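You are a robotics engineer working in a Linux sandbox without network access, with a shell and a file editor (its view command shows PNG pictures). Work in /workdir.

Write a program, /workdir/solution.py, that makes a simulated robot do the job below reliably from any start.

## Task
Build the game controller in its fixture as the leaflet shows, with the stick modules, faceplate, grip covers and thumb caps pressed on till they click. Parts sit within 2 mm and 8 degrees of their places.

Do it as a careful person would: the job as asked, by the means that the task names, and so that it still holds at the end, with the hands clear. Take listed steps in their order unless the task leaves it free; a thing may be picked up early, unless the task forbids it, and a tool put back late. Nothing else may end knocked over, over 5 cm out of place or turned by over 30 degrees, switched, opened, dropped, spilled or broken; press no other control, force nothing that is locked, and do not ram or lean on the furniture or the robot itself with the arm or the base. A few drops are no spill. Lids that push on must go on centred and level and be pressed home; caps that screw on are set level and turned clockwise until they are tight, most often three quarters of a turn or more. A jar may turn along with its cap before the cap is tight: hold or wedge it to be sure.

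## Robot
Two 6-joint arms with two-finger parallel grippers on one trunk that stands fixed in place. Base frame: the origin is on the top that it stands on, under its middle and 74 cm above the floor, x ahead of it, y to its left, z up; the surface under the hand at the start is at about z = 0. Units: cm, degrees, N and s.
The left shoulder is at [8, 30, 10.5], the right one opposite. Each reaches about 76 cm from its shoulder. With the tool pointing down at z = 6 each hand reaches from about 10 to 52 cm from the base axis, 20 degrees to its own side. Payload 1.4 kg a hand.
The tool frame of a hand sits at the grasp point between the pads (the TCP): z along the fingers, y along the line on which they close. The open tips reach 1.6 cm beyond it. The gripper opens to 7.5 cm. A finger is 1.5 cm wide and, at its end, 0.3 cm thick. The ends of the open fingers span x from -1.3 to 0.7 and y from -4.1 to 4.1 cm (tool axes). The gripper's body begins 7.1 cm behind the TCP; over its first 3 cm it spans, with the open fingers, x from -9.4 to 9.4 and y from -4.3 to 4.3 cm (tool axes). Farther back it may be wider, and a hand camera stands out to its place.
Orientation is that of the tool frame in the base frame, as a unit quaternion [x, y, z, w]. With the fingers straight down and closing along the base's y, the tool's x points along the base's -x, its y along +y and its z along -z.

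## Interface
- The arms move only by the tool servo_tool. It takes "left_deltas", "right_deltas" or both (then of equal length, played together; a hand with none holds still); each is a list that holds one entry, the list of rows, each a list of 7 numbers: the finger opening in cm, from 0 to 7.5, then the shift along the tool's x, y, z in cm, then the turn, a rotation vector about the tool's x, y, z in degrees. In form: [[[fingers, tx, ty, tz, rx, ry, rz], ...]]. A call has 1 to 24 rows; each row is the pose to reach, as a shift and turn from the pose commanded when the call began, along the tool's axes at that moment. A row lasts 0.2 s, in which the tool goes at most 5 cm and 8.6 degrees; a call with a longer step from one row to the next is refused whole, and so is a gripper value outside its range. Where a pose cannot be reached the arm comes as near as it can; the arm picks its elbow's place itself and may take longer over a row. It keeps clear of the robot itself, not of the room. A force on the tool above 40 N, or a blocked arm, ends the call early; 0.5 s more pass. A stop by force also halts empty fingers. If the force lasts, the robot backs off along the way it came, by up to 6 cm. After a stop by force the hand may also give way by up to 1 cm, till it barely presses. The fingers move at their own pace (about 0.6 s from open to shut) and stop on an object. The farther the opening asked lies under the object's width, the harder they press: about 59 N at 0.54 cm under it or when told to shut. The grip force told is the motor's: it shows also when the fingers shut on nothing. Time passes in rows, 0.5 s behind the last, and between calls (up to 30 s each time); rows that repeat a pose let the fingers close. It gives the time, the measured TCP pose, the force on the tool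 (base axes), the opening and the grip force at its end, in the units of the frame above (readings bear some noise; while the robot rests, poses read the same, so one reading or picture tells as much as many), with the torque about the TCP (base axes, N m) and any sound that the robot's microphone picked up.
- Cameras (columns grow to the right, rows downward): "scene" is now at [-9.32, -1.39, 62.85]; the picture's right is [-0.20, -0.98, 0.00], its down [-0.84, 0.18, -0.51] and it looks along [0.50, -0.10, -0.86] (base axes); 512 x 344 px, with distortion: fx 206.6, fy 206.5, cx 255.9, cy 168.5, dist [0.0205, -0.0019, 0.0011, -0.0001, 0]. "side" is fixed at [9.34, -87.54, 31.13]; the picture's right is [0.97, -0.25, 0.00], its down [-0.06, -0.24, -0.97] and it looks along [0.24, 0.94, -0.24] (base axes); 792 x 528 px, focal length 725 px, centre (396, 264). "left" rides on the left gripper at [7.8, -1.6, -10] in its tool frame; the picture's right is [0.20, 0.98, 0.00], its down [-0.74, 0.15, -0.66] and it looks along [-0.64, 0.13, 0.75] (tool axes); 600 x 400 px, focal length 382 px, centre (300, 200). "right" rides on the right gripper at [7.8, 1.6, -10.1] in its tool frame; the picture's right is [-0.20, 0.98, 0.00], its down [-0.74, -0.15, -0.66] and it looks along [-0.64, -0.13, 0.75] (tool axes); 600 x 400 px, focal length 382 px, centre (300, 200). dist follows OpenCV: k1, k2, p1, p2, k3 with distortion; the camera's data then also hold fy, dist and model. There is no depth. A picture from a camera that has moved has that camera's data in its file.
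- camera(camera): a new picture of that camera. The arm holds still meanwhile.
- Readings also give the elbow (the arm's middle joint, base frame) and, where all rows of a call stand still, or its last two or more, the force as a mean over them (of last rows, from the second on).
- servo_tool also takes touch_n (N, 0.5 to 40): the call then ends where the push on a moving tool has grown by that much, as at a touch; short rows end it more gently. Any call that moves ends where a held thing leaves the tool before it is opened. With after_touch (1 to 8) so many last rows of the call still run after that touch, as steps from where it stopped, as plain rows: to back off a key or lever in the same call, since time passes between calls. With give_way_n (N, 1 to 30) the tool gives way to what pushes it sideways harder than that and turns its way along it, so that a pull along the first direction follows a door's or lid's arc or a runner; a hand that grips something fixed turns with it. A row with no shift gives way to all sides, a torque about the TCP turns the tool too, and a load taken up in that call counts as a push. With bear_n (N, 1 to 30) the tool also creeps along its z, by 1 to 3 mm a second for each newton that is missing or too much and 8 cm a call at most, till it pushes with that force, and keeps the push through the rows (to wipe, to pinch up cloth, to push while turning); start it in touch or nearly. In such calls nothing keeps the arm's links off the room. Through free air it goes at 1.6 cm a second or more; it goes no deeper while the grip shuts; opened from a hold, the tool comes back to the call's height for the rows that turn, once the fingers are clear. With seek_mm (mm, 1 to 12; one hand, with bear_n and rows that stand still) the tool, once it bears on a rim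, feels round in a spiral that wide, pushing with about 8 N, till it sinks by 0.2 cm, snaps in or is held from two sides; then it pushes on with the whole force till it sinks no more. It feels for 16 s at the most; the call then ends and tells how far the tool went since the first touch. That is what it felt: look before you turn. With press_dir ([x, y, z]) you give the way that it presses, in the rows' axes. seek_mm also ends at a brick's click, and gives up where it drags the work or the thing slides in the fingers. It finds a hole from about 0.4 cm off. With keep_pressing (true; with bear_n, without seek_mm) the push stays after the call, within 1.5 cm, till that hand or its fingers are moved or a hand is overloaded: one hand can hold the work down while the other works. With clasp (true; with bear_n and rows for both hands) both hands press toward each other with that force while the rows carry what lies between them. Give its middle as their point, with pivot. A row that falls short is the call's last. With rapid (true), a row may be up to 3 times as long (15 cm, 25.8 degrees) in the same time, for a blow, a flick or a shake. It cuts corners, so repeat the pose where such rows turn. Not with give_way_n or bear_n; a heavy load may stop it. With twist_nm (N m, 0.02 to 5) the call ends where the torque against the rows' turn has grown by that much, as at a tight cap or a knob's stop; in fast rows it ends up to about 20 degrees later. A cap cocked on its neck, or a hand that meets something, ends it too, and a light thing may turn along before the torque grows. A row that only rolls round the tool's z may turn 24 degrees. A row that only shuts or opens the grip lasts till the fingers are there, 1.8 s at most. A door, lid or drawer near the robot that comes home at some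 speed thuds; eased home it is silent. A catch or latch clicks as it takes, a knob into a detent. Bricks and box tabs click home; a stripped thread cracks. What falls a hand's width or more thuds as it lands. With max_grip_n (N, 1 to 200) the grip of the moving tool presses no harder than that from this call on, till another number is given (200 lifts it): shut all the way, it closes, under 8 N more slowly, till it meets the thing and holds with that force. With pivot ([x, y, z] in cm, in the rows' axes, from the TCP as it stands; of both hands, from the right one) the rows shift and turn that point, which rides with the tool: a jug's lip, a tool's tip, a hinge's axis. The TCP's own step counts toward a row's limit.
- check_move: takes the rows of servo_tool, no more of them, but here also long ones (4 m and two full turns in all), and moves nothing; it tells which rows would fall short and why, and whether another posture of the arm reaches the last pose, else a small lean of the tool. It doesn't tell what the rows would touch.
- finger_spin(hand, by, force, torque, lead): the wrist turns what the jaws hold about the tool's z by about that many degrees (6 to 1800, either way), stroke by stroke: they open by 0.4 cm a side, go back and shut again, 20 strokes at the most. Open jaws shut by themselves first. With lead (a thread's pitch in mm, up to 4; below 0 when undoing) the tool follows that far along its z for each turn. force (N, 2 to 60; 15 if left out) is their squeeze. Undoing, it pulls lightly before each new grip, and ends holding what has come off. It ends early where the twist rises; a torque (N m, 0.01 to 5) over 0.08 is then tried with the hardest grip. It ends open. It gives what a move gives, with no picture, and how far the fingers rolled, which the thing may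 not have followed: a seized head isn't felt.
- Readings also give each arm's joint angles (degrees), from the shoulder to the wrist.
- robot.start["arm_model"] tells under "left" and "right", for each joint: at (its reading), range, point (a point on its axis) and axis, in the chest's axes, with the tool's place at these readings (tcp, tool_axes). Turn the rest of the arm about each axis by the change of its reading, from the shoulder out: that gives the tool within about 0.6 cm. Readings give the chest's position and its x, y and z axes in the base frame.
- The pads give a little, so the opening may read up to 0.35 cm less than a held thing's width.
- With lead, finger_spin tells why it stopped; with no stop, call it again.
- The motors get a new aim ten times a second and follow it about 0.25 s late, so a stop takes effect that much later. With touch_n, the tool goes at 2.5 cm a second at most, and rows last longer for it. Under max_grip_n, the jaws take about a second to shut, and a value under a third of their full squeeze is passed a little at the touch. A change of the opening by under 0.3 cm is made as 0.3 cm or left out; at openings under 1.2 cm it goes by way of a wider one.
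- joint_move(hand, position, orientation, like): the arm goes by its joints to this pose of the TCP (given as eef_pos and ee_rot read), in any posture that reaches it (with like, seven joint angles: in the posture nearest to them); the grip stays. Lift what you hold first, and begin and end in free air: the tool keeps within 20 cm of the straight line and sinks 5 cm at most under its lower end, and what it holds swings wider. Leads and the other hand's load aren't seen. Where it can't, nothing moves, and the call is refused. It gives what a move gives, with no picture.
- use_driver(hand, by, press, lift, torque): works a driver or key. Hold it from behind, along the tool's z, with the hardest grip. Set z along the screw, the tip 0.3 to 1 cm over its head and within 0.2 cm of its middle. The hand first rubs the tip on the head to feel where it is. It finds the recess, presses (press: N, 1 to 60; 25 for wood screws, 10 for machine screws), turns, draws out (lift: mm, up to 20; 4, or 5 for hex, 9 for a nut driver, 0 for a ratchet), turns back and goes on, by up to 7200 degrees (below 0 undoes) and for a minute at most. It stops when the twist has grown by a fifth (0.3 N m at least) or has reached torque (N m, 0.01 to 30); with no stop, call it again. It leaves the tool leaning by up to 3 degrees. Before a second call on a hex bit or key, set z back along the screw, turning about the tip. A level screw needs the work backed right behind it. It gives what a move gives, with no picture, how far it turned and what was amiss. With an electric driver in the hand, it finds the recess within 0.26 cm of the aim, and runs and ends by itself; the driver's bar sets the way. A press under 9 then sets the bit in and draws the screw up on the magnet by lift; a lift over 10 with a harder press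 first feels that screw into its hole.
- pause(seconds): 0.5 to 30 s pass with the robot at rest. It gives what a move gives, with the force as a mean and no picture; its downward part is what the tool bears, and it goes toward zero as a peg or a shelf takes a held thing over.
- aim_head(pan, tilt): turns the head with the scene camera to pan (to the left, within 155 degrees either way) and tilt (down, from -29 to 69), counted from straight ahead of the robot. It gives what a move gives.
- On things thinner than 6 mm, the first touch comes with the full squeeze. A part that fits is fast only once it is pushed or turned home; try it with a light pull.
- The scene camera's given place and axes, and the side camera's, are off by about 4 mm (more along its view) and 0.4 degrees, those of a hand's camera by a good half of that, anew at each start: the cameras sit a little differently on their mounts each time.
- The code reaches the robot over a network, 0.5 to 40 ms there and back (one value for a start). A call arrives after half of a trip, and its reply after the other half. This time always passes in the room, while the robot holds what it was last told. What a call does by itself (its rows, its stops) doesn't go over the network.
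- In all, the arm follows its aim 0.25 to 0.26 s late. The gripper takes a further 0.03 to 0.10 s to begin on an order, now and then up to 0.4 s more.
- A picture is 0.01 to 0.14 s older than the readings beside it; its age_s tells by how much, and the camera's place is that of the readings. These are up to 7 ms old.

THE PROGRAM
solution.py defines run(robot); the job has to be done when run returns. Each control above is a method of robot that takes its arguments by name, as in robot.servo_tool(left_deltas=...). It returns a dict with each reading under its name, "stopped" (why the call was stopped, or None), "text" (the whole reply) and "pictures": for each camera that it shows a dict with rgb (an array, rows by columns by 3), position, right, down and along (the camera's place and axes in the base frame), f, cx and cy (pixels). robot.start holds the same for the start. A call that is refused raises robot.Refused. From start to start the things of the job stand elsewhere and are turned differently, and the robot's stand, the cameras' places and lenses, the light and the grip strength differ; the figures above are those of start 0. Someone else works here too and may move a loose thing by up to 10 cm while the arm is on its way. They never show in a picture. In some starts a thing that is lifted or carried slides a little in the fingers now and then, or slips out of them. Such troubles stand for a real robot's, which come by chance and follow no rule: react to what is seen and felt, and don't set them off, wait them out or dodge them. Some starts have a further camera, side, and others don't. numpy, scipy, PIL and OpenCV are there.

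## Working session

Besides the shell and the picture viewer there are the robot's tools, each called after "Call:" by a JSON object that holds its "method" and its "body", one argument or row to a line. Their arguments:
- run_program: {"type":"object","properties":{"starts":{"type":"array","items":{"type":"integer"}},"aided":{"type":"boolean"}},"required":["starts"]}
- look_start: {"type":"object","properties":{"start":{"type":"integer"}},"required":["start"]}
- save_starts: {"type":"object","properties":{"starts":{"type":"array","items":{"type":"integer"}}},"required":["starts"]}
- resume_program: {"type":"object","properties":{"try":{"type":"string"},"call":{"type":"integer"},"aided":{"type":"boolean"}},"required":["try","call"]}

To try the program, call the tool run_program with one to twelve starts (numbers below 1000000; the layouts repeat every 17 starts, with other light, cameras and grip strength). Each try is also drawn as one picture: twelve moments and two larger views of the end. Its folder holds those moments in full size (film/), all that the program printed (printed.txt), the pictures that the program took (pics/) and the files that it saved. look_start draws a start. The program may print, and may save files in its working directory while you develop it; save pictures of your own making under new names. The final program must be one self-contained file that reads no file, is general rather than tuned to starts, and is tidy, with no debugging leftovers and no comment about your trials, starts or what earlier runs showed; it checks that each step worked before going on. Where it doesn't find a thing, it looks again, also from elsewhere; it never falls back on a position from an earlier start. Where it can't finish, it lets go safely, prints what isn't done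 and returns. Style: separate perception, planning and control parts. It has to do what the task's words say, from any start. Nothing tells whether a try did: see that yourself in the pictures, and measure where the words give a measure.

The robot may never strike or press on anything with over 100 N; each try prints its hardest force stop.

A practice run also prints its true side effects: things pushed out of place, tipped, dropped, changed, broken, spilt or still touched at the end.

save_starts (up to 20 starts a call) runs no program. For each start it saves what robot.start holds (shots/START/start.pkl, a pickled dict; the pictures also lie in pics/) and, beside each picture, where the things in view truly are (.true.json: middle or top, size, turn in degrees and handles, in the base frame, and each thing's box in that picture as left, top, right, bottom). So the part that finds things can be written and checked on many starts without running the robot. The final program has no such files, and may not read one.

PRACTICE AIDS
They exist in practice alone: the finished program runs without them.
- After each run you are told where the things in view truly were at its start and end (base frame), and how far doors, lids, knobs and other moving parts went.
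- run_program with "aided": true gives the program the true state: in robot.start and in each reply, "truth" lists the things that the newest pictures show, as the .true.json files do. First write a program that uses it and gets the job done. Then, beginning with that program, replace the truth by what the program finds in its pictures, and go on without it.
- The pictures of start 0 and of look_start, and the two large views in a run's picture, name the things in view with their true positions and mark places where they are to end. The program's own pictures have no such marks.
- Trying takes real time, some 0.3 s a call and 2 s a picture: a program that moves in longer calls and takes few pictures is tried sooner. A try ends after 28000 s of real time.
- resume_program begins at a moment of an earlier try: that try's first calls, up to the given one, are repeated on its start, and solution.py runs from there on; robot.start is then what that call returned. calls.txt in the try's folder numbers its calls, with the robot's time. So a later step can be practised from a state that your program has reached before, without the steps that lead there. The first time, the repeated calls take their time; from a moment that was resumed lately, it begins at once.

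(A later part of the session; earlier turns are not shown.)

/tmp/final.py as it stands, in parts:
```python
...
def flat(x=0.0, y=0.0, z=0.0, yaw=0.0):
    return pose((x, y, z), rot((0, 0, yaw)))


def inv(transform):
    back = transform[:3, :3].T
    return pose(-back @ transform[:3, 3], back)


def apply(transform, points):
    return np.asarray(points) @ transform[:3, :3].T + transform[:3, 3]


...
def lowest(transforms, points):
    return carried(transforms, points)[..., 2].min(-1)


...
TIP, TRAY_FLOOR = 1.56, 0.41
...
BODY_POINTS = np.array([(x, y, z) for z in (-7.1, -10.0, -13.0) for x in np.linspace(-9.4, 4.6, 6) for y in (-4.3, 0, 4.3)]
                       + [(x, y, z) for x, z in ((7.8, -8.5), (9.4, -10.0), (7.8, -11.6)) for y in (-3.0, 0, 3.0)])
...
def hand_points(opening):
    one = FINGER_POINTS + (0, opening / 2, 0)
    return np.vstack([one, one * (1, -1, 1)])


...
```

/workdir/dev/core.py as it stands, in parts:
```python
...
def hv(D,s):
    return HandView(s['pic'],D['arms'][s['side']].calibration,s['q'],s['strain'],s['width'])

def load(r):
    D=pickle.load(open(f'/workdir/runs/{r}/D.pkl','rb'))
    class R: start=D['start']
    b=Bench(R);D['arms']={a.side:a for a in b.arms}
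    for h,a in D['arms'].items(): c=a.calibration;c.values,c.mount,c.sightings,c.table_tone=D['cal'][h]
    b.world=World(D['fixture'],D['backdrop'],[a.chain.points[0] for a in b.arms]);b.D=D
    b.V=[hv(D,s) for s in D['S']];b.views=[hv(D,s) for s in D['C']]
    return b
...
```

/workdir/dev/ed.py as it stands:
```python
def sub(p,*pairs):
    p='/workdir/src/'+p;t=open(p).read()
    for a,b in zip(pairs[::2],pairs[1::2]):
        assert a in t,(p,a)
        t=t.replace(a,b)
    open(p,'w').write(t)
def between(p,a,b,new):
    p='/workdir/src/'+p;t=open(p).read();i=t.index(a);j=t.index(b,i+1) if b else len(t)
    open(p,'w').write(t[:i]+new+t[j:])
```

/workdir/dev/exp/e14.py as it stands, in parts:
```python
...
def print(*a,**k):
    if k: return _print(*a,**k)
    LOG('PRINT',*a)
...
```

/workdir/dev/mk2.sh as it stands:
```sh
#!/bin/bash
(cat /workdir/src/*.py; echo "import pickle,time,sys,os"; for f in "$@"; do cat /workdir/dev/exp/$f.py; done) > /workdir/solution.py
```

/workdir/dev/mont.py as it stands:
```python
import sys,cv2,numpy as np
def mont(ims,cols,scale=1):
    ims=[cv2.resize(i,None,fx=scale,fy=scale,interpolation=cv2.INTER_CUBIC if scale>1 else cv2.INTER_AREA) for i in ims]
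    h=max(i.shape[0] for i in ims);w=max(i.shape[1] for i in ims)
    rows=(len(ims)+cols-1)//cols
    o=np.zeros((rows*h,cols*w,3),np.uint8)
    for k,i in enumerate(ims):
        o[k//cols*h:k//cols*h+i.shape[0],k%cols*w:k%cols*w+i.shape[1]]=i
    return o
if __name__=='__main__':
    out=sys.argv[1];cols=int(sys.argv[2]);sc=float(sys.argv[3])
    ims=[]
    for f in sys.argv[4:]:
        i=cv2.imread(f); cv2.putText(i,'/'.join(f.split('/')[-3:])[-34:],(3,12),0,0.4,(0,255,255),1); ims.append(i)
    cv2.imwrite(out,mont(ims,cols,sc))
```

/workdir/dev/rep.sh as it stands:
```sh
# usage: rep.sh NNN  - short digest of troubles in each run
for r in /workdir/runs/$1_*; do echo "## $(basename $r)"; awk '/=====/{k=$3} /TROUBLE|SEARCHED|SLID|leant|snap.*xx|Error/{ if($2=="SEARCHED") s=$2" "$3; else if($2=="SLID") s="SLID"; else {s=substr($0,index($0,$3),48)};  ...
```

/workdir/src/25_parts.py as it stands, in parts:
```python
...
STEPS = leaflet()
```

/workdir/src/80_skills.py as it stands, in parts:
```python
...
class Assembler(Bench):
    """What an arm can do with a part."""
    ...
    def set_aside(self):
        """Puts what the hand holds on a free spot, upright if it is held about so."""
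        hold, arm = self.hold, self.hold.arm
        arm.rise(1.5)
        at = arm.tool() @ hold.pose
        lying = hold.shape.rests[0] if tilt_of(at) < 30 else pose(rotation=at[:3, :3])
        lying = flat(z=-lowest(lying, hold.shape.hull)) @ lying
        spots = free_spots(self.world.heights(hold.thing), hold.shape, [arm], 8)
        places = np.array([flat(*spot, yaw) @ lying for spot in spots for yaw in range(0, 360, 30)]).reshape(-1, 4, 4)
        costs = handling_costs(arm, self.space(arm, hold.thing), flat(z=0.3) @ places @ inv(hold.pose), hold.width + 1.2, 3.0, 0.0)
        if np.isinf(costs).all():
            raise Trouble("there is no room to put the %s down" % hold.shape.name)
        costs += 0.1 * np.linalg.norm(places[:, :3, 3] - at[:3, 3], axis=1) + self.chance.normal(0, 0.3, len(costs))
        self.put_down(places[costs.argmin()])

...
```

View /workdir/dev/v/s.png

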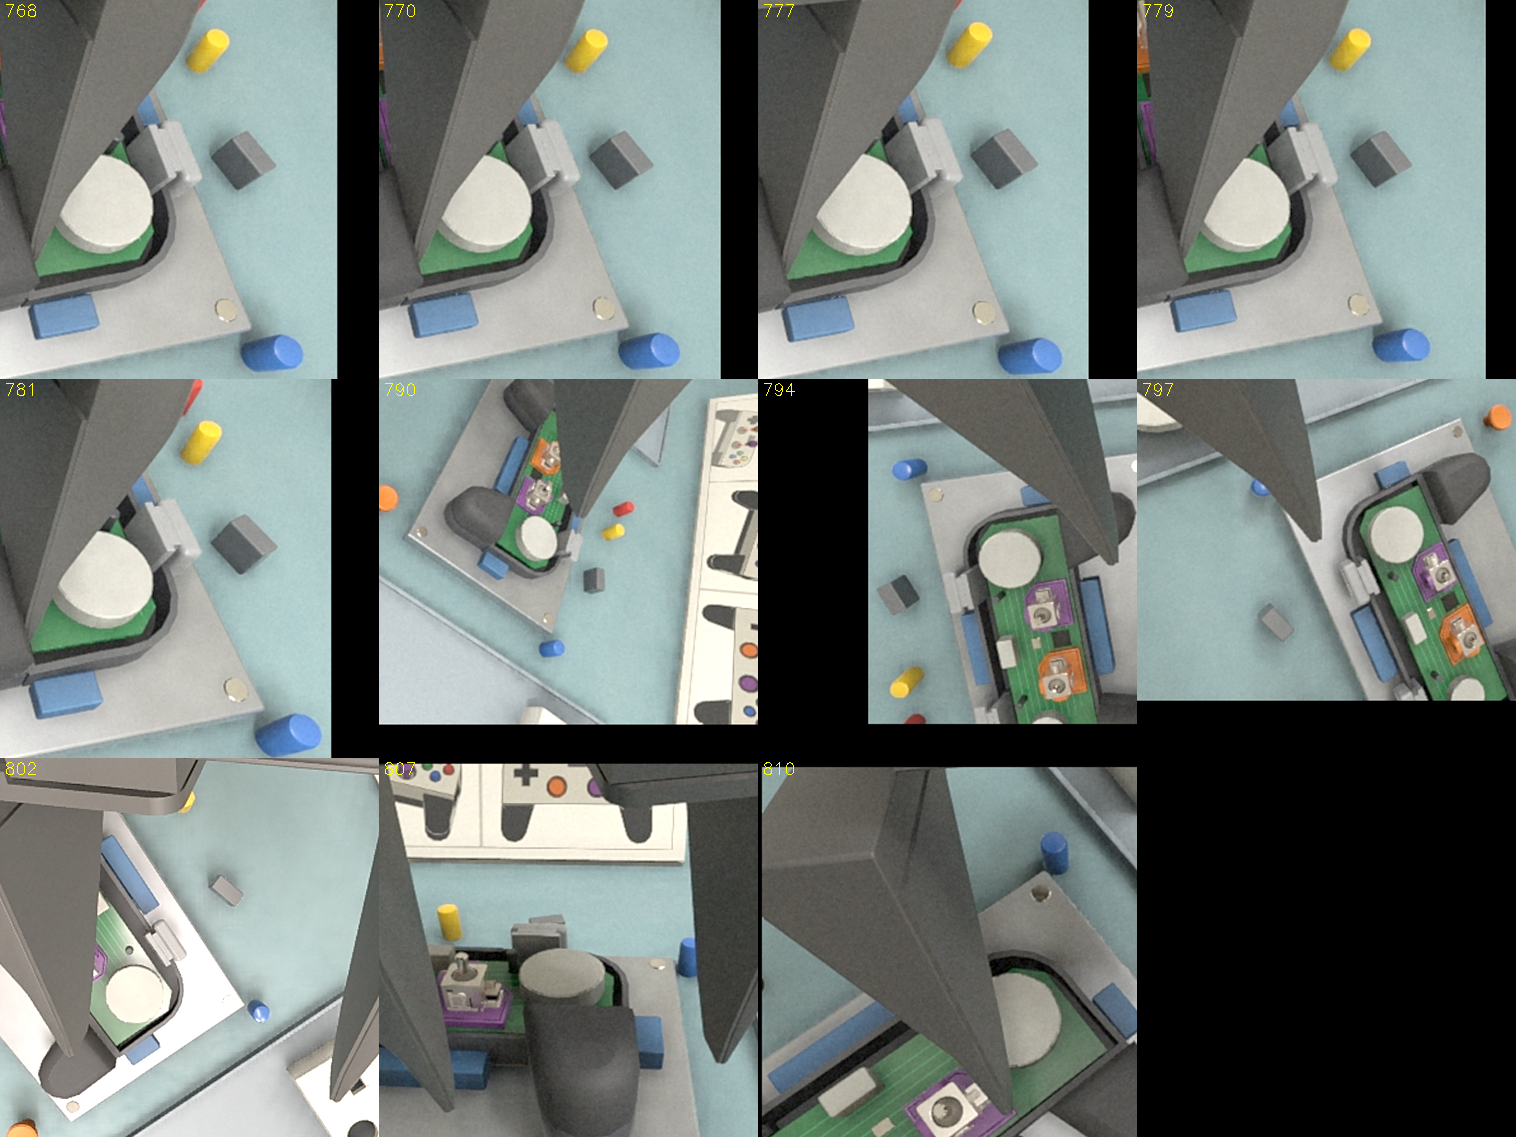

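```bash
cd /workdir/dev; cat > _a.py <<'E'
from core import *
b=load('048_start1030');D=b.D
F=D['fixture'];print(F)
for s in D['shots']:
    if 776<=s['call']<=815:
        v=hv(D,s);T=inv(F)@v.tool
        tips=apply(T,np.array([[0,3.75,TIP],[0,-3.75,TIP]]))
        print(s['call'],s['side'],s['width'],np.round(s['q'],0),np.round(tips,1).tolist(),'body',np.round(apply(T,BODY_POINTS)[:,2].min(),1))
print(STEPS[9].seat, STEPS[9].entry)
E
python3 _a.py; sed -n 1,60p exp/x.py
```

```text
[[ 1.    0.    0.   32.25]
 [ 0.    1.    0.   -6.25]
 [ 0.    0.    1.    0.  ]
 [ 0.    0.    0.    1.  ]]
777 right 3.7 [ 50.  27.  96.  74. 102. -36.] [[-6.7, -6.8, 3.2], [0.8, -6.8, 3.3]] body 8.0
779 right 3.7 [ 50.  26.  94.  77. 102. -36.] [[-6.7, -6.7, 4.6], [0.8, -6.7, 4.6]] body 9.3
781 right 3.7 [ 48.  20. 102.  68.  98. -40.] [[-6.8, -6.8, 3.4], [0.7, -6.7, 3.5]] body 9.7
790 right 7.5 [ 64. -37. 122.  83. 118. -61.] [[-11.9, -19.8, 16.6], [-6.5, -15.5, 19.7]] body 20.7
794 right 7.5 [ -6. -23. 131.  79.  40.  83.] [[-6.1, -8.7, 17.1], [-13.6, -8.7, 16.9]] body 15.5
797 right 7.5 [  0.   9.  97.  83.  47. 111.] [[7.9, -9.1, 16.0], [1.1, -7.3, 18.7]] body 16.8
802 left 7.49 [35. 49. 49. 74. 36. 80.] [[1.5, -3.9, 14.7], [7.0, -8.5, 16.8]] body 12.5
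807 right 7.5 [ 37.   6. 114.  52.  94.  23.] [[-4.1, -2.8, 3.4], [-2.1, -10.0, 3.6]] body 11.2
810 right 7.5 [16. 29. 92. 81. 68. 44.] [[-0.3, -3.9, 5.6], [-4.0, -10.4, 5.6]] body 8.4
813 right 7.5 [-4.  1. 95. 73. 60. 65.] [[8.2, -12.4, 20.6], [1.8, -14.9, 17.7]] body 21.8
[[ 1.    0.    0.   -2.9 ]
 [ 0.    1.    0.   -6.3 ]
 [ 0.    0.    1.    2.75]
 [ 0.    0.    0.    1.  ]] 0.45
import traceback
T00=time.time()
np.set_printoptions(precision=2,suppress=True,linewidth=250,legacy='1.25')
_log=open('log.txt','w');NCALL=[0];SHOTS=[]
def LOG(*a): print(NCALL[0],*a,file=_log,flush=True)
def packed(v): return dict(pic=dict(rgb=v.rgb,f=v.f,cx=v.centre[0]+.5,cy=v.centre[1]+.5),q=v.q,strain=v.strain,width=v.opening,side=v.side,call=v.call)
def SHOW(view,fit):
    im=view.rgb[...,::-1].copy();im=(255*np.clip(im/220,0,1)**.75).astype(np.uint8);im=cv2.resize(im,None,fx=2,fy=2,interpolation=cv2.INTER_CUBIC);e=fit.edges
    if len(e.edge)>=8:
        for q,w in zip(view.project(apply(fit.at,e.points))*2+.5,e.residuals(fit.at,1.5)[1]/np.maximum(e.weight,1e-6)): cv2.circle(im,tuple(int(v) for v in q*8),8,(0,255,0) if w>.35 else (0,0,255),-1,cv2.LINE_AA,3)
    cv2.imwrite(f'fit_{NCALL[0]:04d}.jpg',im[::-1,::-1])
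_look=Arm.look
def _l(arm):
    v=_look(arm);v.opening=arm.width;v.side=arm.side;v.call=NCALL[0];SHOTS.append(packed(v));return v
Arm.look=_l
SENDS=[];_send=Arm.send
def _s(arm,aims,**k):
    q0,a0=arm.q.copy(),arm.aim.copy();r=_send(arm,aims,**k);J=arm.chain.jacobian(arm.q)
    SENDS.append(dict(call=NCALL[0],side=arm.side,kind=sys._getframe(1).f_code.co_name,q0=q0,a0=a0,aims=np.array(aims)[-4:],n=len(aims),q1=arm.q.copy(),brk=arm.breakaway.copy(),wt=arm.calibration.weight_torques(arm.q),
        tau=J[:3].T/DEG/100@arm.force+J[3:].T@np.array(arm.reply[arm.side+'_ft_torque'])));return r
Arm.send=_s
HOLDS=[];_hi,_ht=Hold.__init__,Hold.track
def _rec(h,view,world,kind,**k): HOLDS.append(dict(kind=kind,call=view.call,shape=h.shape.name,usual=h.pose.copy(),width=h.width,camera=view.camera,mount=view.mount,loose=[(t.shape.name,t.at) for t in world.loose if t is not h.thing],seated=[(t.shape.name,t.at) for t in world.seated],**k))
WORLD=[None]
def _i(h,arm,thing,grasp,view,world): WORLD[0]=world;at=thing.at.copy();_hi(h,arm,thing,grasp,view,world);_rec(h,view,world,'grip',at=at,tools=grasp.tools)
def _k(h,view,world,*a): _rec(h,view,WORLD[0],'track',fixture=world[0][1] if world else None);return _ht(h,view,world,*a)
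Hold.__init__,Hold.track=_i,_k
_ti=Trouble.__init__
def _t(s,m): LOG('TROUBLE',m);_ti(s,m)
Trouble.__init__=_t
def cals(b): return {a.side:(a.calibration.values,a.calibration.mount,a.calibration.sightings,a.calibration.table_tone) for a in b.arms}
class Counted:
    def __init__(s,r): s.r=r;s.start=r.start;s.Refused=r.Refused
    def __getattr__(s,n):
        f=getattr(s.r,n)
        def g(**k):
            o=f(**k);NCALL[0]+=1
            for l in o['text'].split('\n'):
                if n!='camera' and l and not l.startswith(('left_','right_','chest','head pan','time_s')) and 'joints allow' not in l and 'every row is in' not in l and 'stops so far' not in l: LOG('  >>',l[:250])
            return o
        return g
def state(b):
    w=b.world;th=lambda L:[(t.shape.name,t.at,t.doubt) for t in L]
    return dict(call=NCALL[0],cal=cals(b),arms=[{k:v for k,v in a.__dict__.items() if k not in('robot','chain','calibration','reply')} for a in b.arms],working=b.working and b.working.side,fixture=w.fixture,backdrop=w.backdrop,trays=w.trays,mounts=w.mounts.astype(np.float16),loose=th(w.loose),seated=th(w.seated),C=[packed(b.views[0])],start={k:v for k,v in b.robot.start.items()})
def restore(robot,D,cls=None):
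    class R: start=D['start']
    b=(cls or Assembler)(R);sh={s.shape.name:s.shape for s in STEPS};b.robot=robot;robot.start=D['start']
    for a,d in zip(b.arms,D['arms']):
        a.__dict__.update(d);a.robot=robot;c=a.calibration;c.values,c.mount,c.sightings,c.table_tone=D['cal'][a.side]
        if a.side==D['working']: b.working=a
    w=b.world=World(D['fixture'],D['backdrop'],[a.chain.points[0] for a in b.arms]);w.trays=D['trays'];w.mounts=D.get('mounts',w.mounts).astype(np.float32)
    w.loose,w.seated=([Thing(sh[n],at,d) for n,at,d in D[k]] for k in('loose','seated'))
    s=D['C'][0];v=HandView(s['pic'],next(a for a in b.arms if a.side==s['side']).calibration,s['q'],s['strain'],s['width']);v.opening=s['width'];v.side=s['side'];v.call=0;b.views=[v];NCALL[0]=D['call']
    return b
def save(b):
    if b.world: pickle.dump(dict(state(b),S=[packed(v) for v in getattr(b,'survey',[])],C=[packed(v) for v in b.views],shots=SHOTS,sends=SENDS,holds=HOLDS),open('D.pkl','wb'))
def yaw_of(m): return np.arctan2(m[1, 0] - m[0, 1], m[0, 0] + m[1, 1]) / DEG
```

```bash
cd /workdir/runs/048_start1030; python3 -c "
import cv2,numpy as np
ims=[cv2.imread(f'fit_{k:04d}.jpg') for k in (770,777,779,781)]
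ims=[i[100:700,300:1000] for i in ims]
cv2.imwrite('/workdir/dev/v/s.png',np.vstack([np.hstack(ims[:2]),np.hstack(ims[2:])]))"; cat /workdir/src/48_finding.py | sed -n 95,258p
```

```text
class Patch:
    """The piece of a view round a place, shrunk, with maps of how like a shape's paints it looks."""

    def __init__(self, view, fresh, shape, place):
        local = apply(inv(view.camera), place)
        length = shape.size * view.f / local[2]
        self.view, self.shape, self.scale = view, shape, min(1.0, max(20.0, 4 * shape.size) / length)
        side = int(2.6 * length * self.scale) + 8
        corner = view.project(local) - side / 2 / self.scale
        self.window, self.f, self.centre = (0, 0, side, side), view.f * self.scale, (view.centre - corner) * self.scale
        shrink = np.c_[self.scale * np.eye(2), -corner * self.scale]
        tones, fresh, self.shown, distinct = (cv2.warpAffine(layer.astype(np.float32), shrink, (side, side)) for layer in
                                              (view.tones, fresh, ~view.hidden, (view.surfaces == 0) | (view.tones[..., 0] < -0.3)))
        self.likes = np.array([likeness(tones, paint) * fresh for paint in shape.paints], np.float32)
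        self.beyond = self.likes.max(0) * distinct
        self.lines = fresh[..., None] * line_directions(tones * np.float32((1, 2, 2)), 0.04)

    project, rays = View.project, View.rays

    def match(self, at, slide=True):
        """How well a drawing at this pose matches, at its best shift, and the pose so shifted."""
        seen = inv(self.view.camera) @ at
        drawing = Drawing(self, [(self.shape.mesh, seen)], self.window, self.view.up)
        drawn = drawing.face > 0
        ring = grown(drawn, 3) & ~grown(drawn, 1)
        if not drawn.any():
            return 0.0, at
        x, y, width, height = cv2.boundingRect(ring.astype(np.uint8))
        box = np.s_[y:y + height, x:x + width]

        def summed(image, mask):
            return cv2.matchTemplate(image if slide else image[box], mask[box].astype(np.float32), cv2.TM_CCORR)

        paint = np.abs(drawing.paints[:, None] - self.shape.paints).sum(-1).argmin(1)[drawing.face]
        drawn &= ~drawing.mirrors[drawing.face]
        within = sum(summed(like, drawn & (paint == k)) for k, like in enumerate(self.likes))
        score = (within / np.maximum(summed(self.shown, drawn), 0.6 * drawn.sum())
                 - summed(self.beyond, ring) / np.maximum(summed(self.shown, ring), 0.6 * ring.sum()))
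        if slide:
            relief = np.dstack([drawing.face > 0, 0.4 * drawing.normals[drawing.face], drawing.paints[drawing.face] / 200])
            lines = line_directions(cv2.GaussianBlur(relief.astype(np.float32), (0, 0), 0.7), 0.1)
            score = 0.5 * score + summed(self.lines, lines) / (lines ** 2).sum()
        _, best, _, (column, row) = cv2.minMaxLoc(score)
        if not slide:
            return best, at
        middle = apply(at, self.shape.middle)
        pixel = self.view.project(apply(seen, self.shape.middle)) + np.array([column - x, row - y]) / self.scale
        return best, pose(self.view.point_at(pixel, middle[2]) - middle) @ at


class Search:
    """Looks for parts in some pictures, among what the known things don't explain."""

    STEP = 0.25

    def __init__(self, world, views, without=None, near=None, radius=None):
        self.world, self.views, self.without, self.floors = world, views, without, world.floors()
        known = world.items(without) + [(TRAY_RIM, tray) for tray in world.trays]
        self.fresh = {view: unexplained(view, known) for view in views}
        low, high = ((0, -75), (72, 75)) if near is None else (near[:2] - radius, near[:2] + radius)
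        x, y = np.mgrid[low[0]:high[0]:self.STEP, low[1]:high[1]:self.STEP]
        self.grid = np.dstack([x, y, 0 * x])
        self.grid[..., 2] = self.floors[cells_of(self.grid)] + 0.8
        self.allowed = (world.backdrop[cells_of(self.grid, COARSE)] < 2.5) & (world.mounts[cells_of(self.grid)] == 0)
        self.weights, self.samples = np.zeros(x.shape), []
        for view in views:
            layers, shown = view.sample(np.dstack([view.tones, self.fresh[view]]), self.grid)
            weight = shown * view.quality(self.grid)
            self.weights += weight
            chosen = (weight > 0) & (layers[..., 3] > 0)
            self.samples.append((chosen, layers[chosen, :3], weight[chosen]))

    def places(self, shape, count):
        """Places where the pictures agree on a blot of a shape's paints and size."""
        heat = np.zeros(self.weights.shape)
        for chosen, tones, weight in self.samples:
            heat[chosen] += weight * np.max([likeness(tones, paint) for paint in shape.paints], 0)
        heat /= self.weights + 0.15
        width = np.sqrt(shape.extent[:2].prod()) / self.STEP
        heat = cv2.morphologyEx(cv2.GaussianBlur(heat, (0, 0), 0.3 * width), cv2.MORPH_TOPHAT, disc(int(width) + 3))
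        heat = (heat - cv2.GaussianBlur(heat, (0, 0), width)) * self.allowed
        found = peaks(heat, count, int(0.6 * shape.size / self.STEP) + 2)
        return [self.grid[row, column] for column, row in found if heat[row, column] > max(0.04, 0.15 * heat.max())]

    def resting(self, shape, at, firmly=True):
        """The pose set down on what lies under it, and how far the part may be from that."""
        under = self.floors[cells_of(apply(at, np.vstack([shape.hull, (shape.hull + shape.middle) / 2])))]
        at = flat(z=np.median(under) + shape.stand * firmly - lowest(at, shape.hull)) @ at
        if not firmly:
            return at, level_doubt(at, 0.5, 0.5, 12, 10)
        if shape.stand:
            return at, level_doubt(at, 0.5, 0.6, 3, 8)
        return at, level_doubt(at, 0.5, *((0.05, 0.3) if np.ptp(under) < 0.1 else (0.3, 12)), 8)

    def assess(self, shape, expected, doubt, views):
        """The thing that results from fitting a shape near a pose. It scores less where it is unlikely to be so."""
        middle = apply(expected, shape.middle)
        others = neighbours(self.world, middle, shape.size + 2, self.without)
        at = locate(views[:1], shape.mesh, expected, doubt, others, Fit.ROUGH if shape.size > 4 else Fit.FINE)[0]
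        at, doubt, fits = locate(views, shape.mesh, expected, doubt, others, at=at)
        scores = [fit.support + Patch(view, self.fresh[view], shape, middle).match(view.camera @ fit.at, False)[0]
                  for view, fit in zip(views, fits)]
        middle = apply(at, shape.middle)
        mirages = sum(mirage.shape is shape and np.linalg.norm(mirage.middle - middle) < 2.5 for mirage in self.world.mirages)
        on_end = shape.plain and tilt_of(at) > 60 and shape.middle_height(at[2, :3]) > shape.middle[2] + 0.3
        return Thing(shape, at, doubt, np.mean(scores) / 2 * (self.world.mounts[cells_of(middle)] == 0) - 0.08 * mirages - 0.12 * on_end)

    def recognise(self, shape, place, rests, firmly=True):
        """The likeliest thing of this shape at a place, lying in one of these ways."""
        views = best_views(self.views, place + 0.4 * (shape.hull - shape.middle) @ np.diag([1, 1, 0]), 3)
        if not views:
            return Thing(shape, flat(*place[:2]) @ rests[0])
        patch, options = Patch(views[0], self.fresh[views[0]], shape, place), []
        for rest in rests:
            period = 360 // len(shape.turns) if abs(rest[2, 2]) > 0.999 else 360
            for yaw in range(0, period, 8 if shape.size > 10 else 15):
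                options.append(patch.match(self.resting(shape, flat(*place[:2], 0, yaw) @ rest, firmly)[0]))
        options.sort(key=lambda option: -option[0])
        chosen = [options[0][1]]
        for score, at in options:
            if score > max(0.25, options[0][0] - 0.2) and all(turned_apart(shape, at, other) > 35 - shape.size for other in chosen):
                chosen.append(at)
        things = [self.assess(shape, *self.resting(shape, at, firmly), views) for at in chosen[:min(3 + len(rests), 12)]]
        return max(things, key=lambda thing: thing.score + 0.06 * (tilt_of(thing.at) < 30) - 0.12 * (tilt_of(thing.at) > 150))

    def examine(self, shape, place):
        """The likeliest thing of this shape at a place, however it lies."""
        thing = self.recognise(shape, place, shape.rests)
        if thing.score < 0.68:
            leaning = self.recognise(shape, place, shape.tumbles, False)
            if leaning.score > thing.score + 0.08:
                return leaning
        return thing


def overlap(one, other):
    """Whether two things can't both be there."""
    return any((np.abs(apply(inv(a.at), b.middle) - a.shape.middle) < a.shape.extent / 2 + 0.2 + 1.5 * np.abs(a.at[2, :3])).all()
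               for a, b in ((one, other), (other, one)))


def identify(world, views, wanted, near=None, radius=None):
    """Adds to the world those of the wanted shapes that the pictures show: large ones and upright ones first.

    Poor matches are kept as hints. Only a very good match may lie on a thing that was known before.
    """
    wanted, known = list(wanted), list(world.loose)
    for smallest, rests, least in ((5, 1, 0.5), (0, 1, 0.62), (0, 1, 0.52), (0, None, 0.45)):
        shapes = {shape: wanted.count(shape) for shape in wanted if shape.size > smallest}
        if not shapes:
            continue
        search = Search(world, views, None, near, radius)
        found = [search.recognise(shape, place, shape.rests[:rests]) for shape, count in shapes.items()
                 for place in search.places(shape, count + (6 if least > 0.6 or smallest else 14))]
        for thing in sorted(found, key=lambda thing: -thing.score):
            rivals = (other for other in world.loose if thing.score < 0.72 or other not in known)
            if thing.score > least and thing.shape in wanted and not any(overlap(thing, other) for other in rivals):
                world.loose.append(thing)
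                wanted.remove(thing.shape)
            elif thing.score > 0.15 and rests is None:
                world.hints.append(thing)
    return wanted
```

View /workdir/dev/v/s.png

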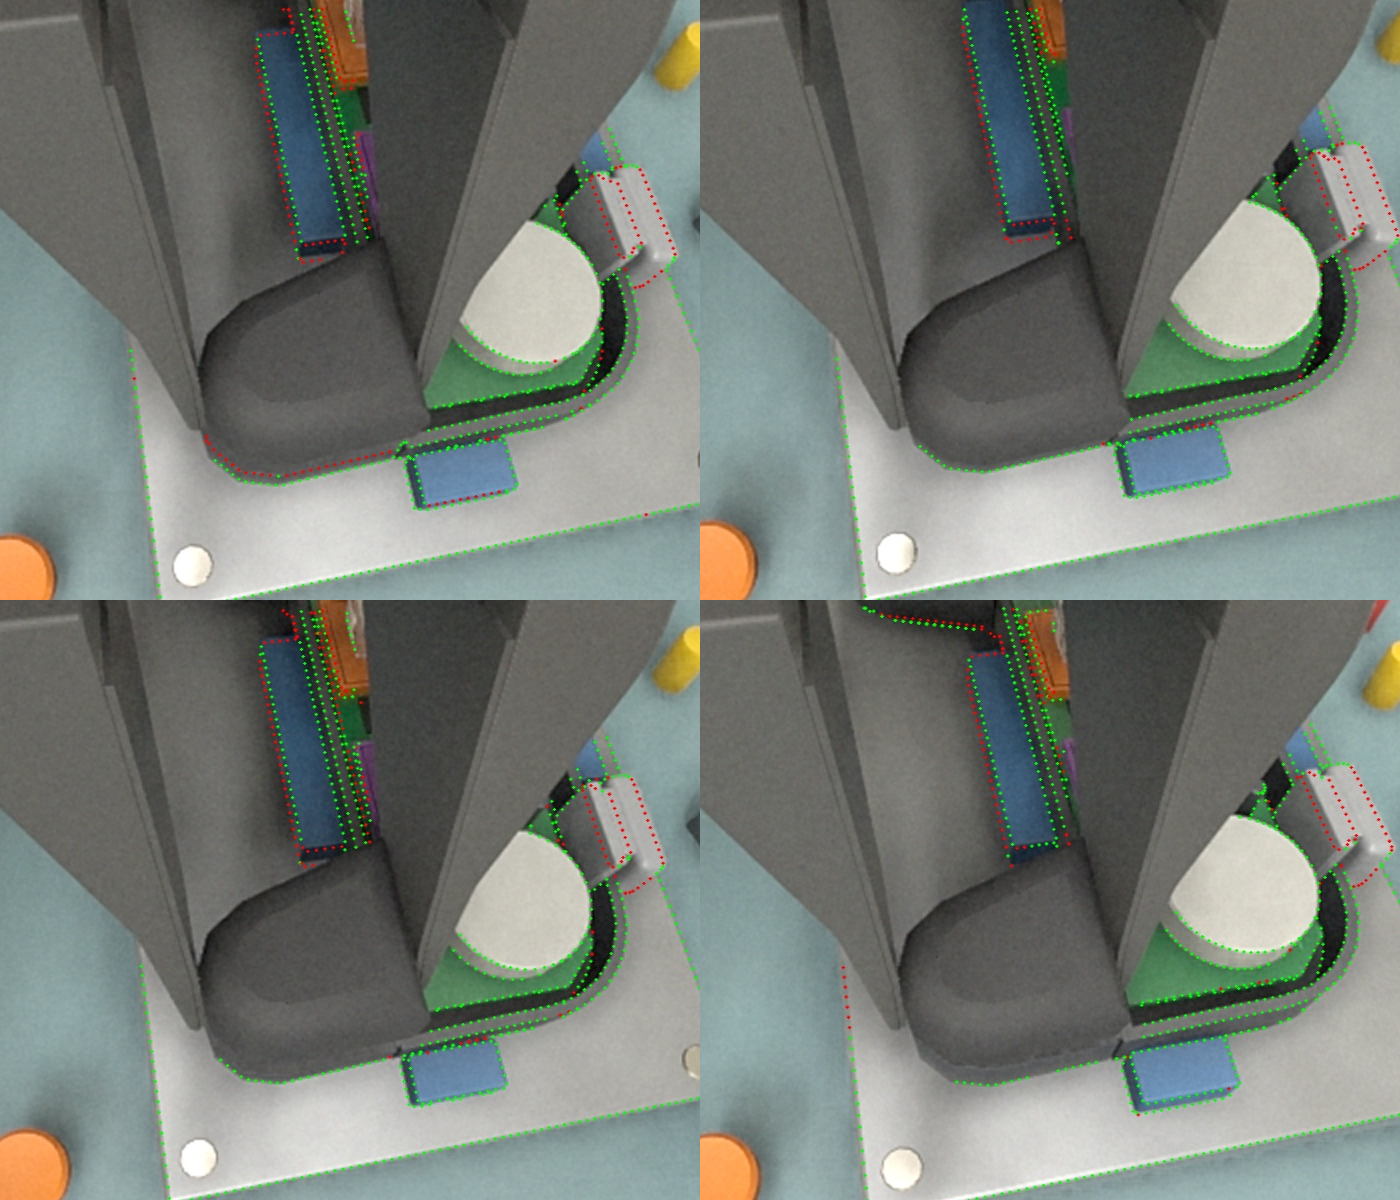

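```bash
cd /workdir/dev; cat > /tmp/e.py <<'E'
from ed import *
sub('80_skills.py',"""        lying = flat(z=-lowest(lying, hold.shape.hull)) @ lying
        spots = free_spots""","""        lying = flat(z=-lowest(lying, np.vstack([hold.shape.hull, apply(inv(hold.pose), hand_points(hold.width))]))) @ lying
        spots = free_spots""")
E
PYTHONPATH=. python3 /tmp/e.py; cat > exp/narrow.py <<'E'
_cd=Assembler.come_down
def _cd2(s,thing,move,opening): return _cd(s,thing,move,min(opening,float(move.grasp.widths)+0.6))
Assembler.come_down=_cd2
E
./mk2.sh x e14 narrow; grep -n "FINGERTIPS" ../src/*.py | head
```

```text
../src/20_models.py:15:FINGERTIPS = np.c_[rect(-0.51, 0.55, -0.28, 0.28), np.full(4, TIP + 0.15)]
../src/80_skills.py:132:        level, rise = np.array([top, max(top, PART_HEIGHT) + 0.8]) - lowest(move.tool, FINGERTIPS)
```

Call:
{"method": "run_program", "body": {
  "starts": [1032,1033]
}}

```text
start 1032: the program ran to its end; ended at 1634 s after 1331 calls; force stops 0; side effects: none; picture: runs/049_start1032/film.png
truly, at the start (base frame, cm): battery pack middle [26.4, 17.4, 0.9], turned 11.0 degrees; main circuit board middle [41.6, 17.2, 1.8], turned -90.0 degrees; rumble motor middle [15.5, 0.1, 0.7], turned -121.0 degrees; shoulder button middle [24.2, 34.9, 0.8], turned -91.0 degrees; rumble motor middle [50.2, 18.4, 0.7], turned 119.0 degrees; shoulder button middle [43.5, 3.9, 0.8], turned 93.0 degrees; red face button middle [23.1, -29.4, 1.3], turned 76.0 degrees; blue face button middle [49.5, -17.4, 0.9], turned -110.0 degrees; green face button middle [41.3, -15.6, 0.9], turned 63.0 degrees; direction pad middle [46.9, -9.9, 1.0], turned -30.0 degrees; centre button middle [23.4, -7.1, 0.8], turned 9.0 degrees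; white faceplate middle [39.3, -30.2, 1.5], turned -95.0 degrees; orange stick module middle [25.7, 29.1, 1.1], turned -58.0 degrees; orange thumb cap middle [45.4, -0.3, 0.9], turned 176.0 degrees; left grip cover middle [16.2, 19.0, 1.0], turned 144.0 degrees; purple stick module middle [29.8, 9.1, 1.5], turned -32.0 degrees
truly, at the end (base frame, cm): battery pack middle [32.7, -6.1, 2.0], turned -90.0 degrees; main circuit board middle [32.9, -6.0, 3.0], turned -90.0 degrees; rumble motor middle [28.7, -12.6, 2.9], turned -90.0 degrees; shoulder button middle [36.2, -10.0, 2.8], turned -90.0 degrees; rumble motor middle [28.7, 0.4, 2.9], turned -90.0 degrees; shoulder button middle [36.2, -2.0, 2.8], turned -90.0 degrees; red face button middle [33.4, -12.5, 4.4], turned -159.0 degrees; blue face button middle [32.2, -11.3, 4.4], turned 171.0 degrees; green face button middle [33.4, -10.1, 4.4], turned -102.0 degrees; direction pad middle [33.3, -0.7, 4.5], turned -90.0 degrees; centre button middle [34.6, -6.0, 4.3], turned 90.0 degrees; white faceplate middle [33.2, -6.0, 3.8], turned -90.0 degrees; orange stick module middle [32.0, -4.0, 3.8], turned -89.0 degrees; orange thumb cap middle [32.0, -3.9, 5.0], turned 25.0 degrees; left grip cover middle [28.3, 0.1, 3.7], turned -90.0 degrees; purple stick module middle [32.1, -8.2, 3.8], turned -90.0 degrees
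done
760 809 MB

start 1033: the program ran to its end; ended at 2348 s after 1822 calls; force stops 0; side effects: none; picture: runs/049_start1033/film.png
truly, at the start (base frame, cm): battery pack middle [47.0, 3.7, 0.5], turned -45.0 degrees; main circuit board middle [41.6, 27.2, 1.8], turned -90.0 degrees; rumble motor middle [21.5, 5.4, 0.7], turned 125.0 degrees; shoulder button middle [45.9, 40.7, 0.8], turned 122.0 degrees; rumble motor middle [54.8, 26.2, 0.7], turned 12.0 degrees; shoulder button middle [25.2, 32.6, 1.2], turned 141.0 degrees; yellow face button middle [31.7, -33.8, 0.9], turned -65.0 degrees; red face button middle [51.2, -22.7, 0.9], turned 169.0 degrees; green face button middle [44.5, 9.5, 0.9], turned 74.0 degrees; direction pad middle [30.1, -24.9, 1.4], turned -61.0 degrees; centre button middle [26.6, -16.5, 1.2], turned -90.0 degrees; white faceplate middle [40.9, -19.2, 1.5], turned -90.0 degrees; orange stick module middle [46.1, 14.8, 1.1], turned 71.0 degrees; orange thumb cap middle [16.7, -6.6, 0.9], turned -36.0 degrees; left grip cover middle [13.0, 40.3, 1.0], turned -138.0 degrees; purple stick module middle [29.8, 43.6, 1.1], turned 153.0 degrees
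truly, at the end (base frame, cm): battery pack middle [32.7, 4.0, 2.0], turned 90.0 degrees; main circuit board middle [32.9, 4.1, 3.0], turned -90.0 degrees; rumble motor middle [28.8, -2.5, 2.9], turned -90.0 degrees; shoulder button middle [36.2, 0.1, 2.8], turned -90.0 degrees; yellow face button middle [34.6, -1.2, 4.4], turned -72.0 degrees; red face button middle [33.4, -2.4, 4.4], turned -42.0 degrees; blue face button middle [32.2, -1.2, 4.4], turned 22.0 degrees; green face button middle [33.4, 0.0, 4.4], turned 164.0 degrees; direction pad middle [33.3, 9.4, 4.5], turned -90.0 degrees; centre button middle [34.6, 4.1, 4.3], turned -90.0 degrees; white faceplate middle [33.2, 4.1, 3.8], turned -90.0 degrees; orange stick module middle [32.0, 6.1, 3.8], turned -89.0 degrees; orange thumb cap middle [32.0, 6.2, 5.0], turned 11.0 degrees; left grip cover middle [28.3, 10.2, 3.7], turned -89.0 degrees; purple stick module middle [32.1, 1.9, 3.8], turned -90.0 degrees; purple thumb cap middle [32.1, 2.0, 5.0], turned 0.0 degrees
done
1314 931 MB
```

```bash
cd /workdir; bash dev/rep.sh 049 1500; grep -h -A1 EASED runs/049_*/log.txt | grep -v '^--' | cut -c1-150 | head -100
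```

```text
## 049_start1032
@165 the left arm has no free way; 2@389 SLID; 3@458 the shoulder button is not seen where it was; 3@478 SEARCHED 13; 11@959 SLID; 11@959 SLID; 12@990 SLID; 13@1035 SLID; 13@1044 SLID; 14@1076 SLID; 15@1143 SLID; 15@1153 SLID; 
## 049_start1033
8@710 the right arm has no free way; 8@710 SEARCHED 13; 8@728 SEARCHED 25; 8@750 the right arm has no free way; 8@751 the right arm has no free way; 8@759 the right arm has no free way; 8@759 the right arm has no free way; 8@759 the right arm has no free way; 8@759 the right arm has no free way; 8@759 the right arm has no free way; 8@759 the right arm has no free way; 8@761 the right arm has no free way; 8@763 the right arm has no free way; 8@765 the right arm can't be parked; 8@765 the right arm has no free way; 8@767 the right arm has no free way; 8@769 the right arm has no free way; 8@771 the right arm can't be parked; 8@771 the right arm has no free way; 8@773 the right arm has no free way; 8@775 the right arm has no free way; 8@777 the right arm can't be parked; 8@777 the right arm has no free way; 8@779 the right arm has no free way; 8@781 the right arm has no free way; 8@783 the right arm can't be parked; 8@783 the right arm has no free way; 8@785 the right arm has no free way; 8@787 the right arm has no free way; 8@789 the right arm can't be parked; 8@789 the right arm has no free way; 8@791 the right arm has no free way; 8@793 the right arm has no free way; 8@795 the right arm can't be parked; 8@795 the right arm has no free way; 8@797 the right arm has no free way; 8@799 the right arm has no free way; 8@801 the right arm can't be parked; 8@801 the right arm has no free way; 8@803 the right arm has no free way; 8@805 the right arm has no free way; 8@807 the right arm
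213 EASED [ 0.07  0.02  0.13 -0.83  0.89 -0.27]
215 follow 0.7 [-0.04 -0.03  0.    0.06  0.03  0.5 ] [-0.04  0.04  1.15] 2.2
251 EASED [ 0.09  0.02 -0.1   0.57  0.81 -0.31]
253 follow 0.64 [ 0.07  0.01  0.03  0.06 -0.04 -0.15] [-0.09  0.01  1.72] 2.2
293 EASED [-0.02 -0.06  0.09  1.11 -0.   -0.23]
295 follow 0.65 [-0.    0.03 -0.    0.05 -0.   -0.09] [0.1  0.01 1.85] 2.2
339 EASED [-0.    0.1   0.14 -0.67  1.5  -0.49]
341 follow 0.9 [ 0.06  0.05  0.02  0.02 -0.13  0.06] [0.01 0.03 1.65] 3.6
377 EASED [ 0.1  -0.01 -0.   -0.22  1.21 -0.15]
379 follow 0.85 [-0.04  0.01  0.01  0.46 -0.06  0.21] [-0.32 -0.01  1.6 ] 5.199999999999999
424 EASED [ 0.01  0.03 -0.04  0.9   0.28  0.18]
426 follow 0.6 [-0.01  0.04 -0.03  0.06  0.06  0.38] [-0.11 -0.07  0.98] 1.9300000000000002
496 EASED [ 0.   -0.16  0.38  2.07  0.56  0.18]
498 follow 0.62 [ 0.01  0.02 -0.01  0.12 -0.1   0.28] [ 0.12 -0.05  1.66] 1.9300000000000002
544 EASED [ 0.07 -0.21  0.34  1.85 -1.21 -0.58]
546 follow 0.71 [ 0.05 -0.03  0.02 -0.04  0.04 -0.19] [ 0.04 -0.02  1.74] 1.9300000000000002
598 EASED [ 0.13 -0.13  0.47  1.66  0.65  0.3 ]
600 follow 0.81 [-0.02 -0.12 -0.01  0.02  0.02 -0.24] [-0.52  0.22  1.28] 4.93
644 EASED [ 0.04 -0.04  0.12  1.82  0.8   0.32]
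646 follow 0.7 [ 0.02 -0.01  0.02 -0.05  0.04 -0.07] [ 0.18 -0.25  2.  ] 2.18
708 EASED [ 0.02  0.14  0.6  -2.01 -0.25 -1.17]
710 follow 0.59 [ 0.02 -0.   -0.02  0.03  0.03  0.07] [-0.02  0.06  1.21] 2.18
763 EASED [ 0.08 -0.18  0.25  2.95  0.92 -0.19]
765 follow 0.85 [ 0.06  0.06 -0.02  0.05  0.01  0.15] [ 0.17 -0.14  1.42] 3.8000000000000003
818 EASED [ 0.01  0.04  0.05 -1.42 -0.61  0.99]
820 follow 0.74 [-0.01 -0.01  0.01 -0.35 -0.17  0.  ] [-0.08 -0.09  1.49] 4.35
881 EASED [ 0.04  0.12  0.28 -1.86  0.53 -0.27]
883 follow 0.88 [-0.03 -0.    0.    0.05  0.02  0.  ] [-0.08  0.22  0.81] 6.27
937 EASED [-0.06  0.13  0.31 -1.79  1.05 -0.68]
939 follow 0.8 [ 0.04  0.04 -0.    0.05 -0.01  0.79] [-0.22  0.15  1.97] 1.67
978 EASED [-0.   -0.16  0.42  1.7  -0.62  0.13]
980 follow 0.72 [-0.02  0.04 -0.01  0.02  0.02  0.15] [-0.06 -0.13  1.82] 1.67
1022 EASED [-0.01  0.08  0.17 -1.13  0.47 -0.42]
1024 follow 0.7 [-0.    0.09 -0.    0.01  0.03  1.1 ] [-0.02  0.    1.61] 1.67
1064 EASED [ 0.17 -0.07  0.29  0.88  1.93 -0.48]
1066 follow 0.75 [ 0.02 -0.02 -0.01 -0.03 -0.01 -0.84] [-0.32 -0.08  2.06] 1.67
1132 EASED [ 0.14 -0.07  0.38  1.44  1.72 -0.34]
1134 follow 0.56 [-0.03  0.01 -0.02  0.06 -0.05  0.05] [ 0.06 -0.06  1.95] 1.44
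1174 EASED [-0.02 -0.   -0.02 -0.41  0.35  0.16]
1176 follow 0.7 [ 0.04 -0.01 -0.    0.05 -0.07  0.01] [0.09 0.04 1.68] 3.14
1221 EASED [-0.11 -0.12  0.57  1.18 -0.77  0.61]
1223 follow 0.83 [ 0.01 -0.01 -0.02 -0.01  0.03  0.11] [0.02 0.04 1.18] 2.37
1285 EASED [ 0.01 -0.09  0.3   0.66  1.13  0.31]
1287 follow 0.69 [ 0.05  0.03 -0.    0.02  0.01  0.45] [0.06 0.07 1.27] 2.37
205 EASED [-0.15  0.09  0.23 -0.74 -0.06 -0.44]
207 follow 0.61 [-0.04 -0.05 -0.01 -0.01 -0.   -0.57] [ 0.07 -0.16  1.35] 2.2
243 EASED [ 0.13 -0.12  0.28  1.27 -0.08 -0.26]
245 follow 0.64 [-0.   -0.02 -0.02  0.05 -0.02  0.3 ] [0.   0.07 1.74] 2.2
284 EASED [ 0.03 -0.07  0.15  1.29  0.76  0.16]
286 follow 0.58 [ 0.06  0.02 -0.01  0.02  0.02  0.35] [0.06 0.06 1.86] 2.2
354 EASED [-0.04 -0.06  0.2   1.06  0.18  0.1 ]
356 follow 0.69 [ 0.01  0.1   0.08 -0.13  0.11  0.08] [-0.07  0.15  1.09] 5.199999999999999
405 EASED [ 0.04  0.1   0.28 -0.94  0.33  0.08]
407 follow 0.64 [-0.02 -0.01 -0.01  0.06 -0.09  0.1 ] [ 0.06 -0.02  1.37] 1.9300000000000002
452 EASED [ 0.03 -0.01  0.09  0.87  0.9   0.35]
454 follow 0.5 [ 0.03 -0.04 -0.01  0.05 -0.03  0.16] [-0.06  0.09  1.22] 1.9300000000000002
490 EASED [ 0.09 -0.09  0.19  1.1   0.31 -0.18]
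492 follow 0.7 [ 0.04 -0.01 -0.01  0.13 -0.04 -0.11] [-0.08  0.    1.86] 1.9300000000000002
538 EASED [ 0.05  0.    0.15  1.03  0.16 -0.28]
540 follow 0.82 [-0.11 -0.08  0.03  0.06 -0.09  0.47] [-0.85  0.27  1.05] 4.93
584 EASED [ 0.03  0.09  0.28 -1.25  0.15 -0.64]
586 follow 0.63 [ 0.05  0.05  0.02  0.17 -0.03 -0.02] [-0.05 -0.33  2.45] 2.18
629 EASED [ 0.02 -0.06  0.28  1.21  0.97  0.57]
631 follow 0.67 [ 0.05 -0.08 -0.01  0.03 -0.09 -0.27] [-0.16  0.2   1.58] 2.18
666 EASED [-0.09 -0.16  0.57  2.04 -0.19  0.17]
668 follow 0.69 [ 0.   -0.13  0.02  0.02  0.01  0.72] [ 0.07 -0.03  1.52] 2.18
976 EASED [ 0.1  -0.01  0.43  0.53  2.79  0.68]
978 follow 0.79 [-0.01 -0.01  0.02  0.    0.    0.06] [-0.27 -0.18  1.48] 4.35
1037 EASED [0.07 0.01 0.17 0.61 0.99 0.41]
1039 follow 0.88 [-0.1   0.01  0.02 -0.07  0.05  0.15] [ 0.07 -0.18  1.35] 4.35
1087 EASED [ 0.07  0.13  0.4  -1.8   0.21 -0.95]
1089 follow 0.88 [-0.11 -0.02 -0.01  0.06  0.    0.14] [-0.15  0.13  0.65] 6.27
1131 EASED [-0.13  0.03  0.25 -1.29  0.39 -0.65]
1133 follow 0.85 [-0.02 -0.01 -0.01 -0.01 -0.01 -0.68] [-0.62 -0.08  1.77] 1.67
1173 EASED [0.4  0.04 0.33 0.12 1.43 0.21]
1175 follow 0.82 [-0.05  0.06 -0.    0.02 -0.01  0.27] [-0.16  0.01  1.84] 1.67
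1236 EASED [ 0.04 -0.03  0.1   1.44  0.22 -0.53]
1238 follow 0.66 [ 0.01 -0.03 -0.   -0.02  0.02 -0.43] [-0.42 -0.06  1.6 ] 1.67
1294 EASED [ 0.05 -0.03  0.13  0.79  1.1   0.98]
1296 follow 0.71 [-0.02 -0.04  0.02 -0.01  0.   -0.02] [0.01 0.01 1.82] 1.67
1343 EASED [ 0.08 -0.17  0.84  1.8   0.44 -0.16]
1345 follow 0.82 [-0.07 -0.1   0.01 -0.02  0.   -0.46] [-0.36  0.07  1.43] 1.67
1398 EASED [ 0.11  0.05  0.17 -1.38  1.01  0.27]
1400 follow 0.53 [ 0.02  0.03 -0.02  0.07 -0.02 -0.28] [ 0.12 -0.06  2.02] 1.44
1481 EASED [ 0.15 -0.1   0.16  1.59  0.52 -0.75]
1483 follow 0.74 [ 0.03  0.01  0.01  0.    0.04 -0.03] [0.2  0.02 1.93] 3.14
1621 EASED [ 0.05  0.04  0.22 -0.73  1.43 -0.41]
1623 follow 0.64 [-0.1  -0.09 -0.01  0.04  0.02 -0.08] [ 0.1  -0.03  1.68] 3.14
1665 EASED [-0.02  0.07  0.27 -1.09  1.24 -0.15]
1667 follow 0.84 [ 0.01  0.02 -0.01 -0.02 -0.01 -0.22] [0.1  0.02 1.45] 2.37
1723 EASED [ 0.01 -0.04 -0.16  0.06  0.6   0.07]
1725 follow 0.79 [-0.06 -0.02 -0.02 -0.03  0.04 -0.12] [ 0.   -0.05  1.6 ] 2.37
1776 EASED [ 0.21 -0.03  0.39  0.78  2.05 -0.18]
1778 follow 0.83 [ 0.08  0.05  0.01 -0.22  0.04  0.29] [ 0.05 -0.09  1.61] 2.37
```

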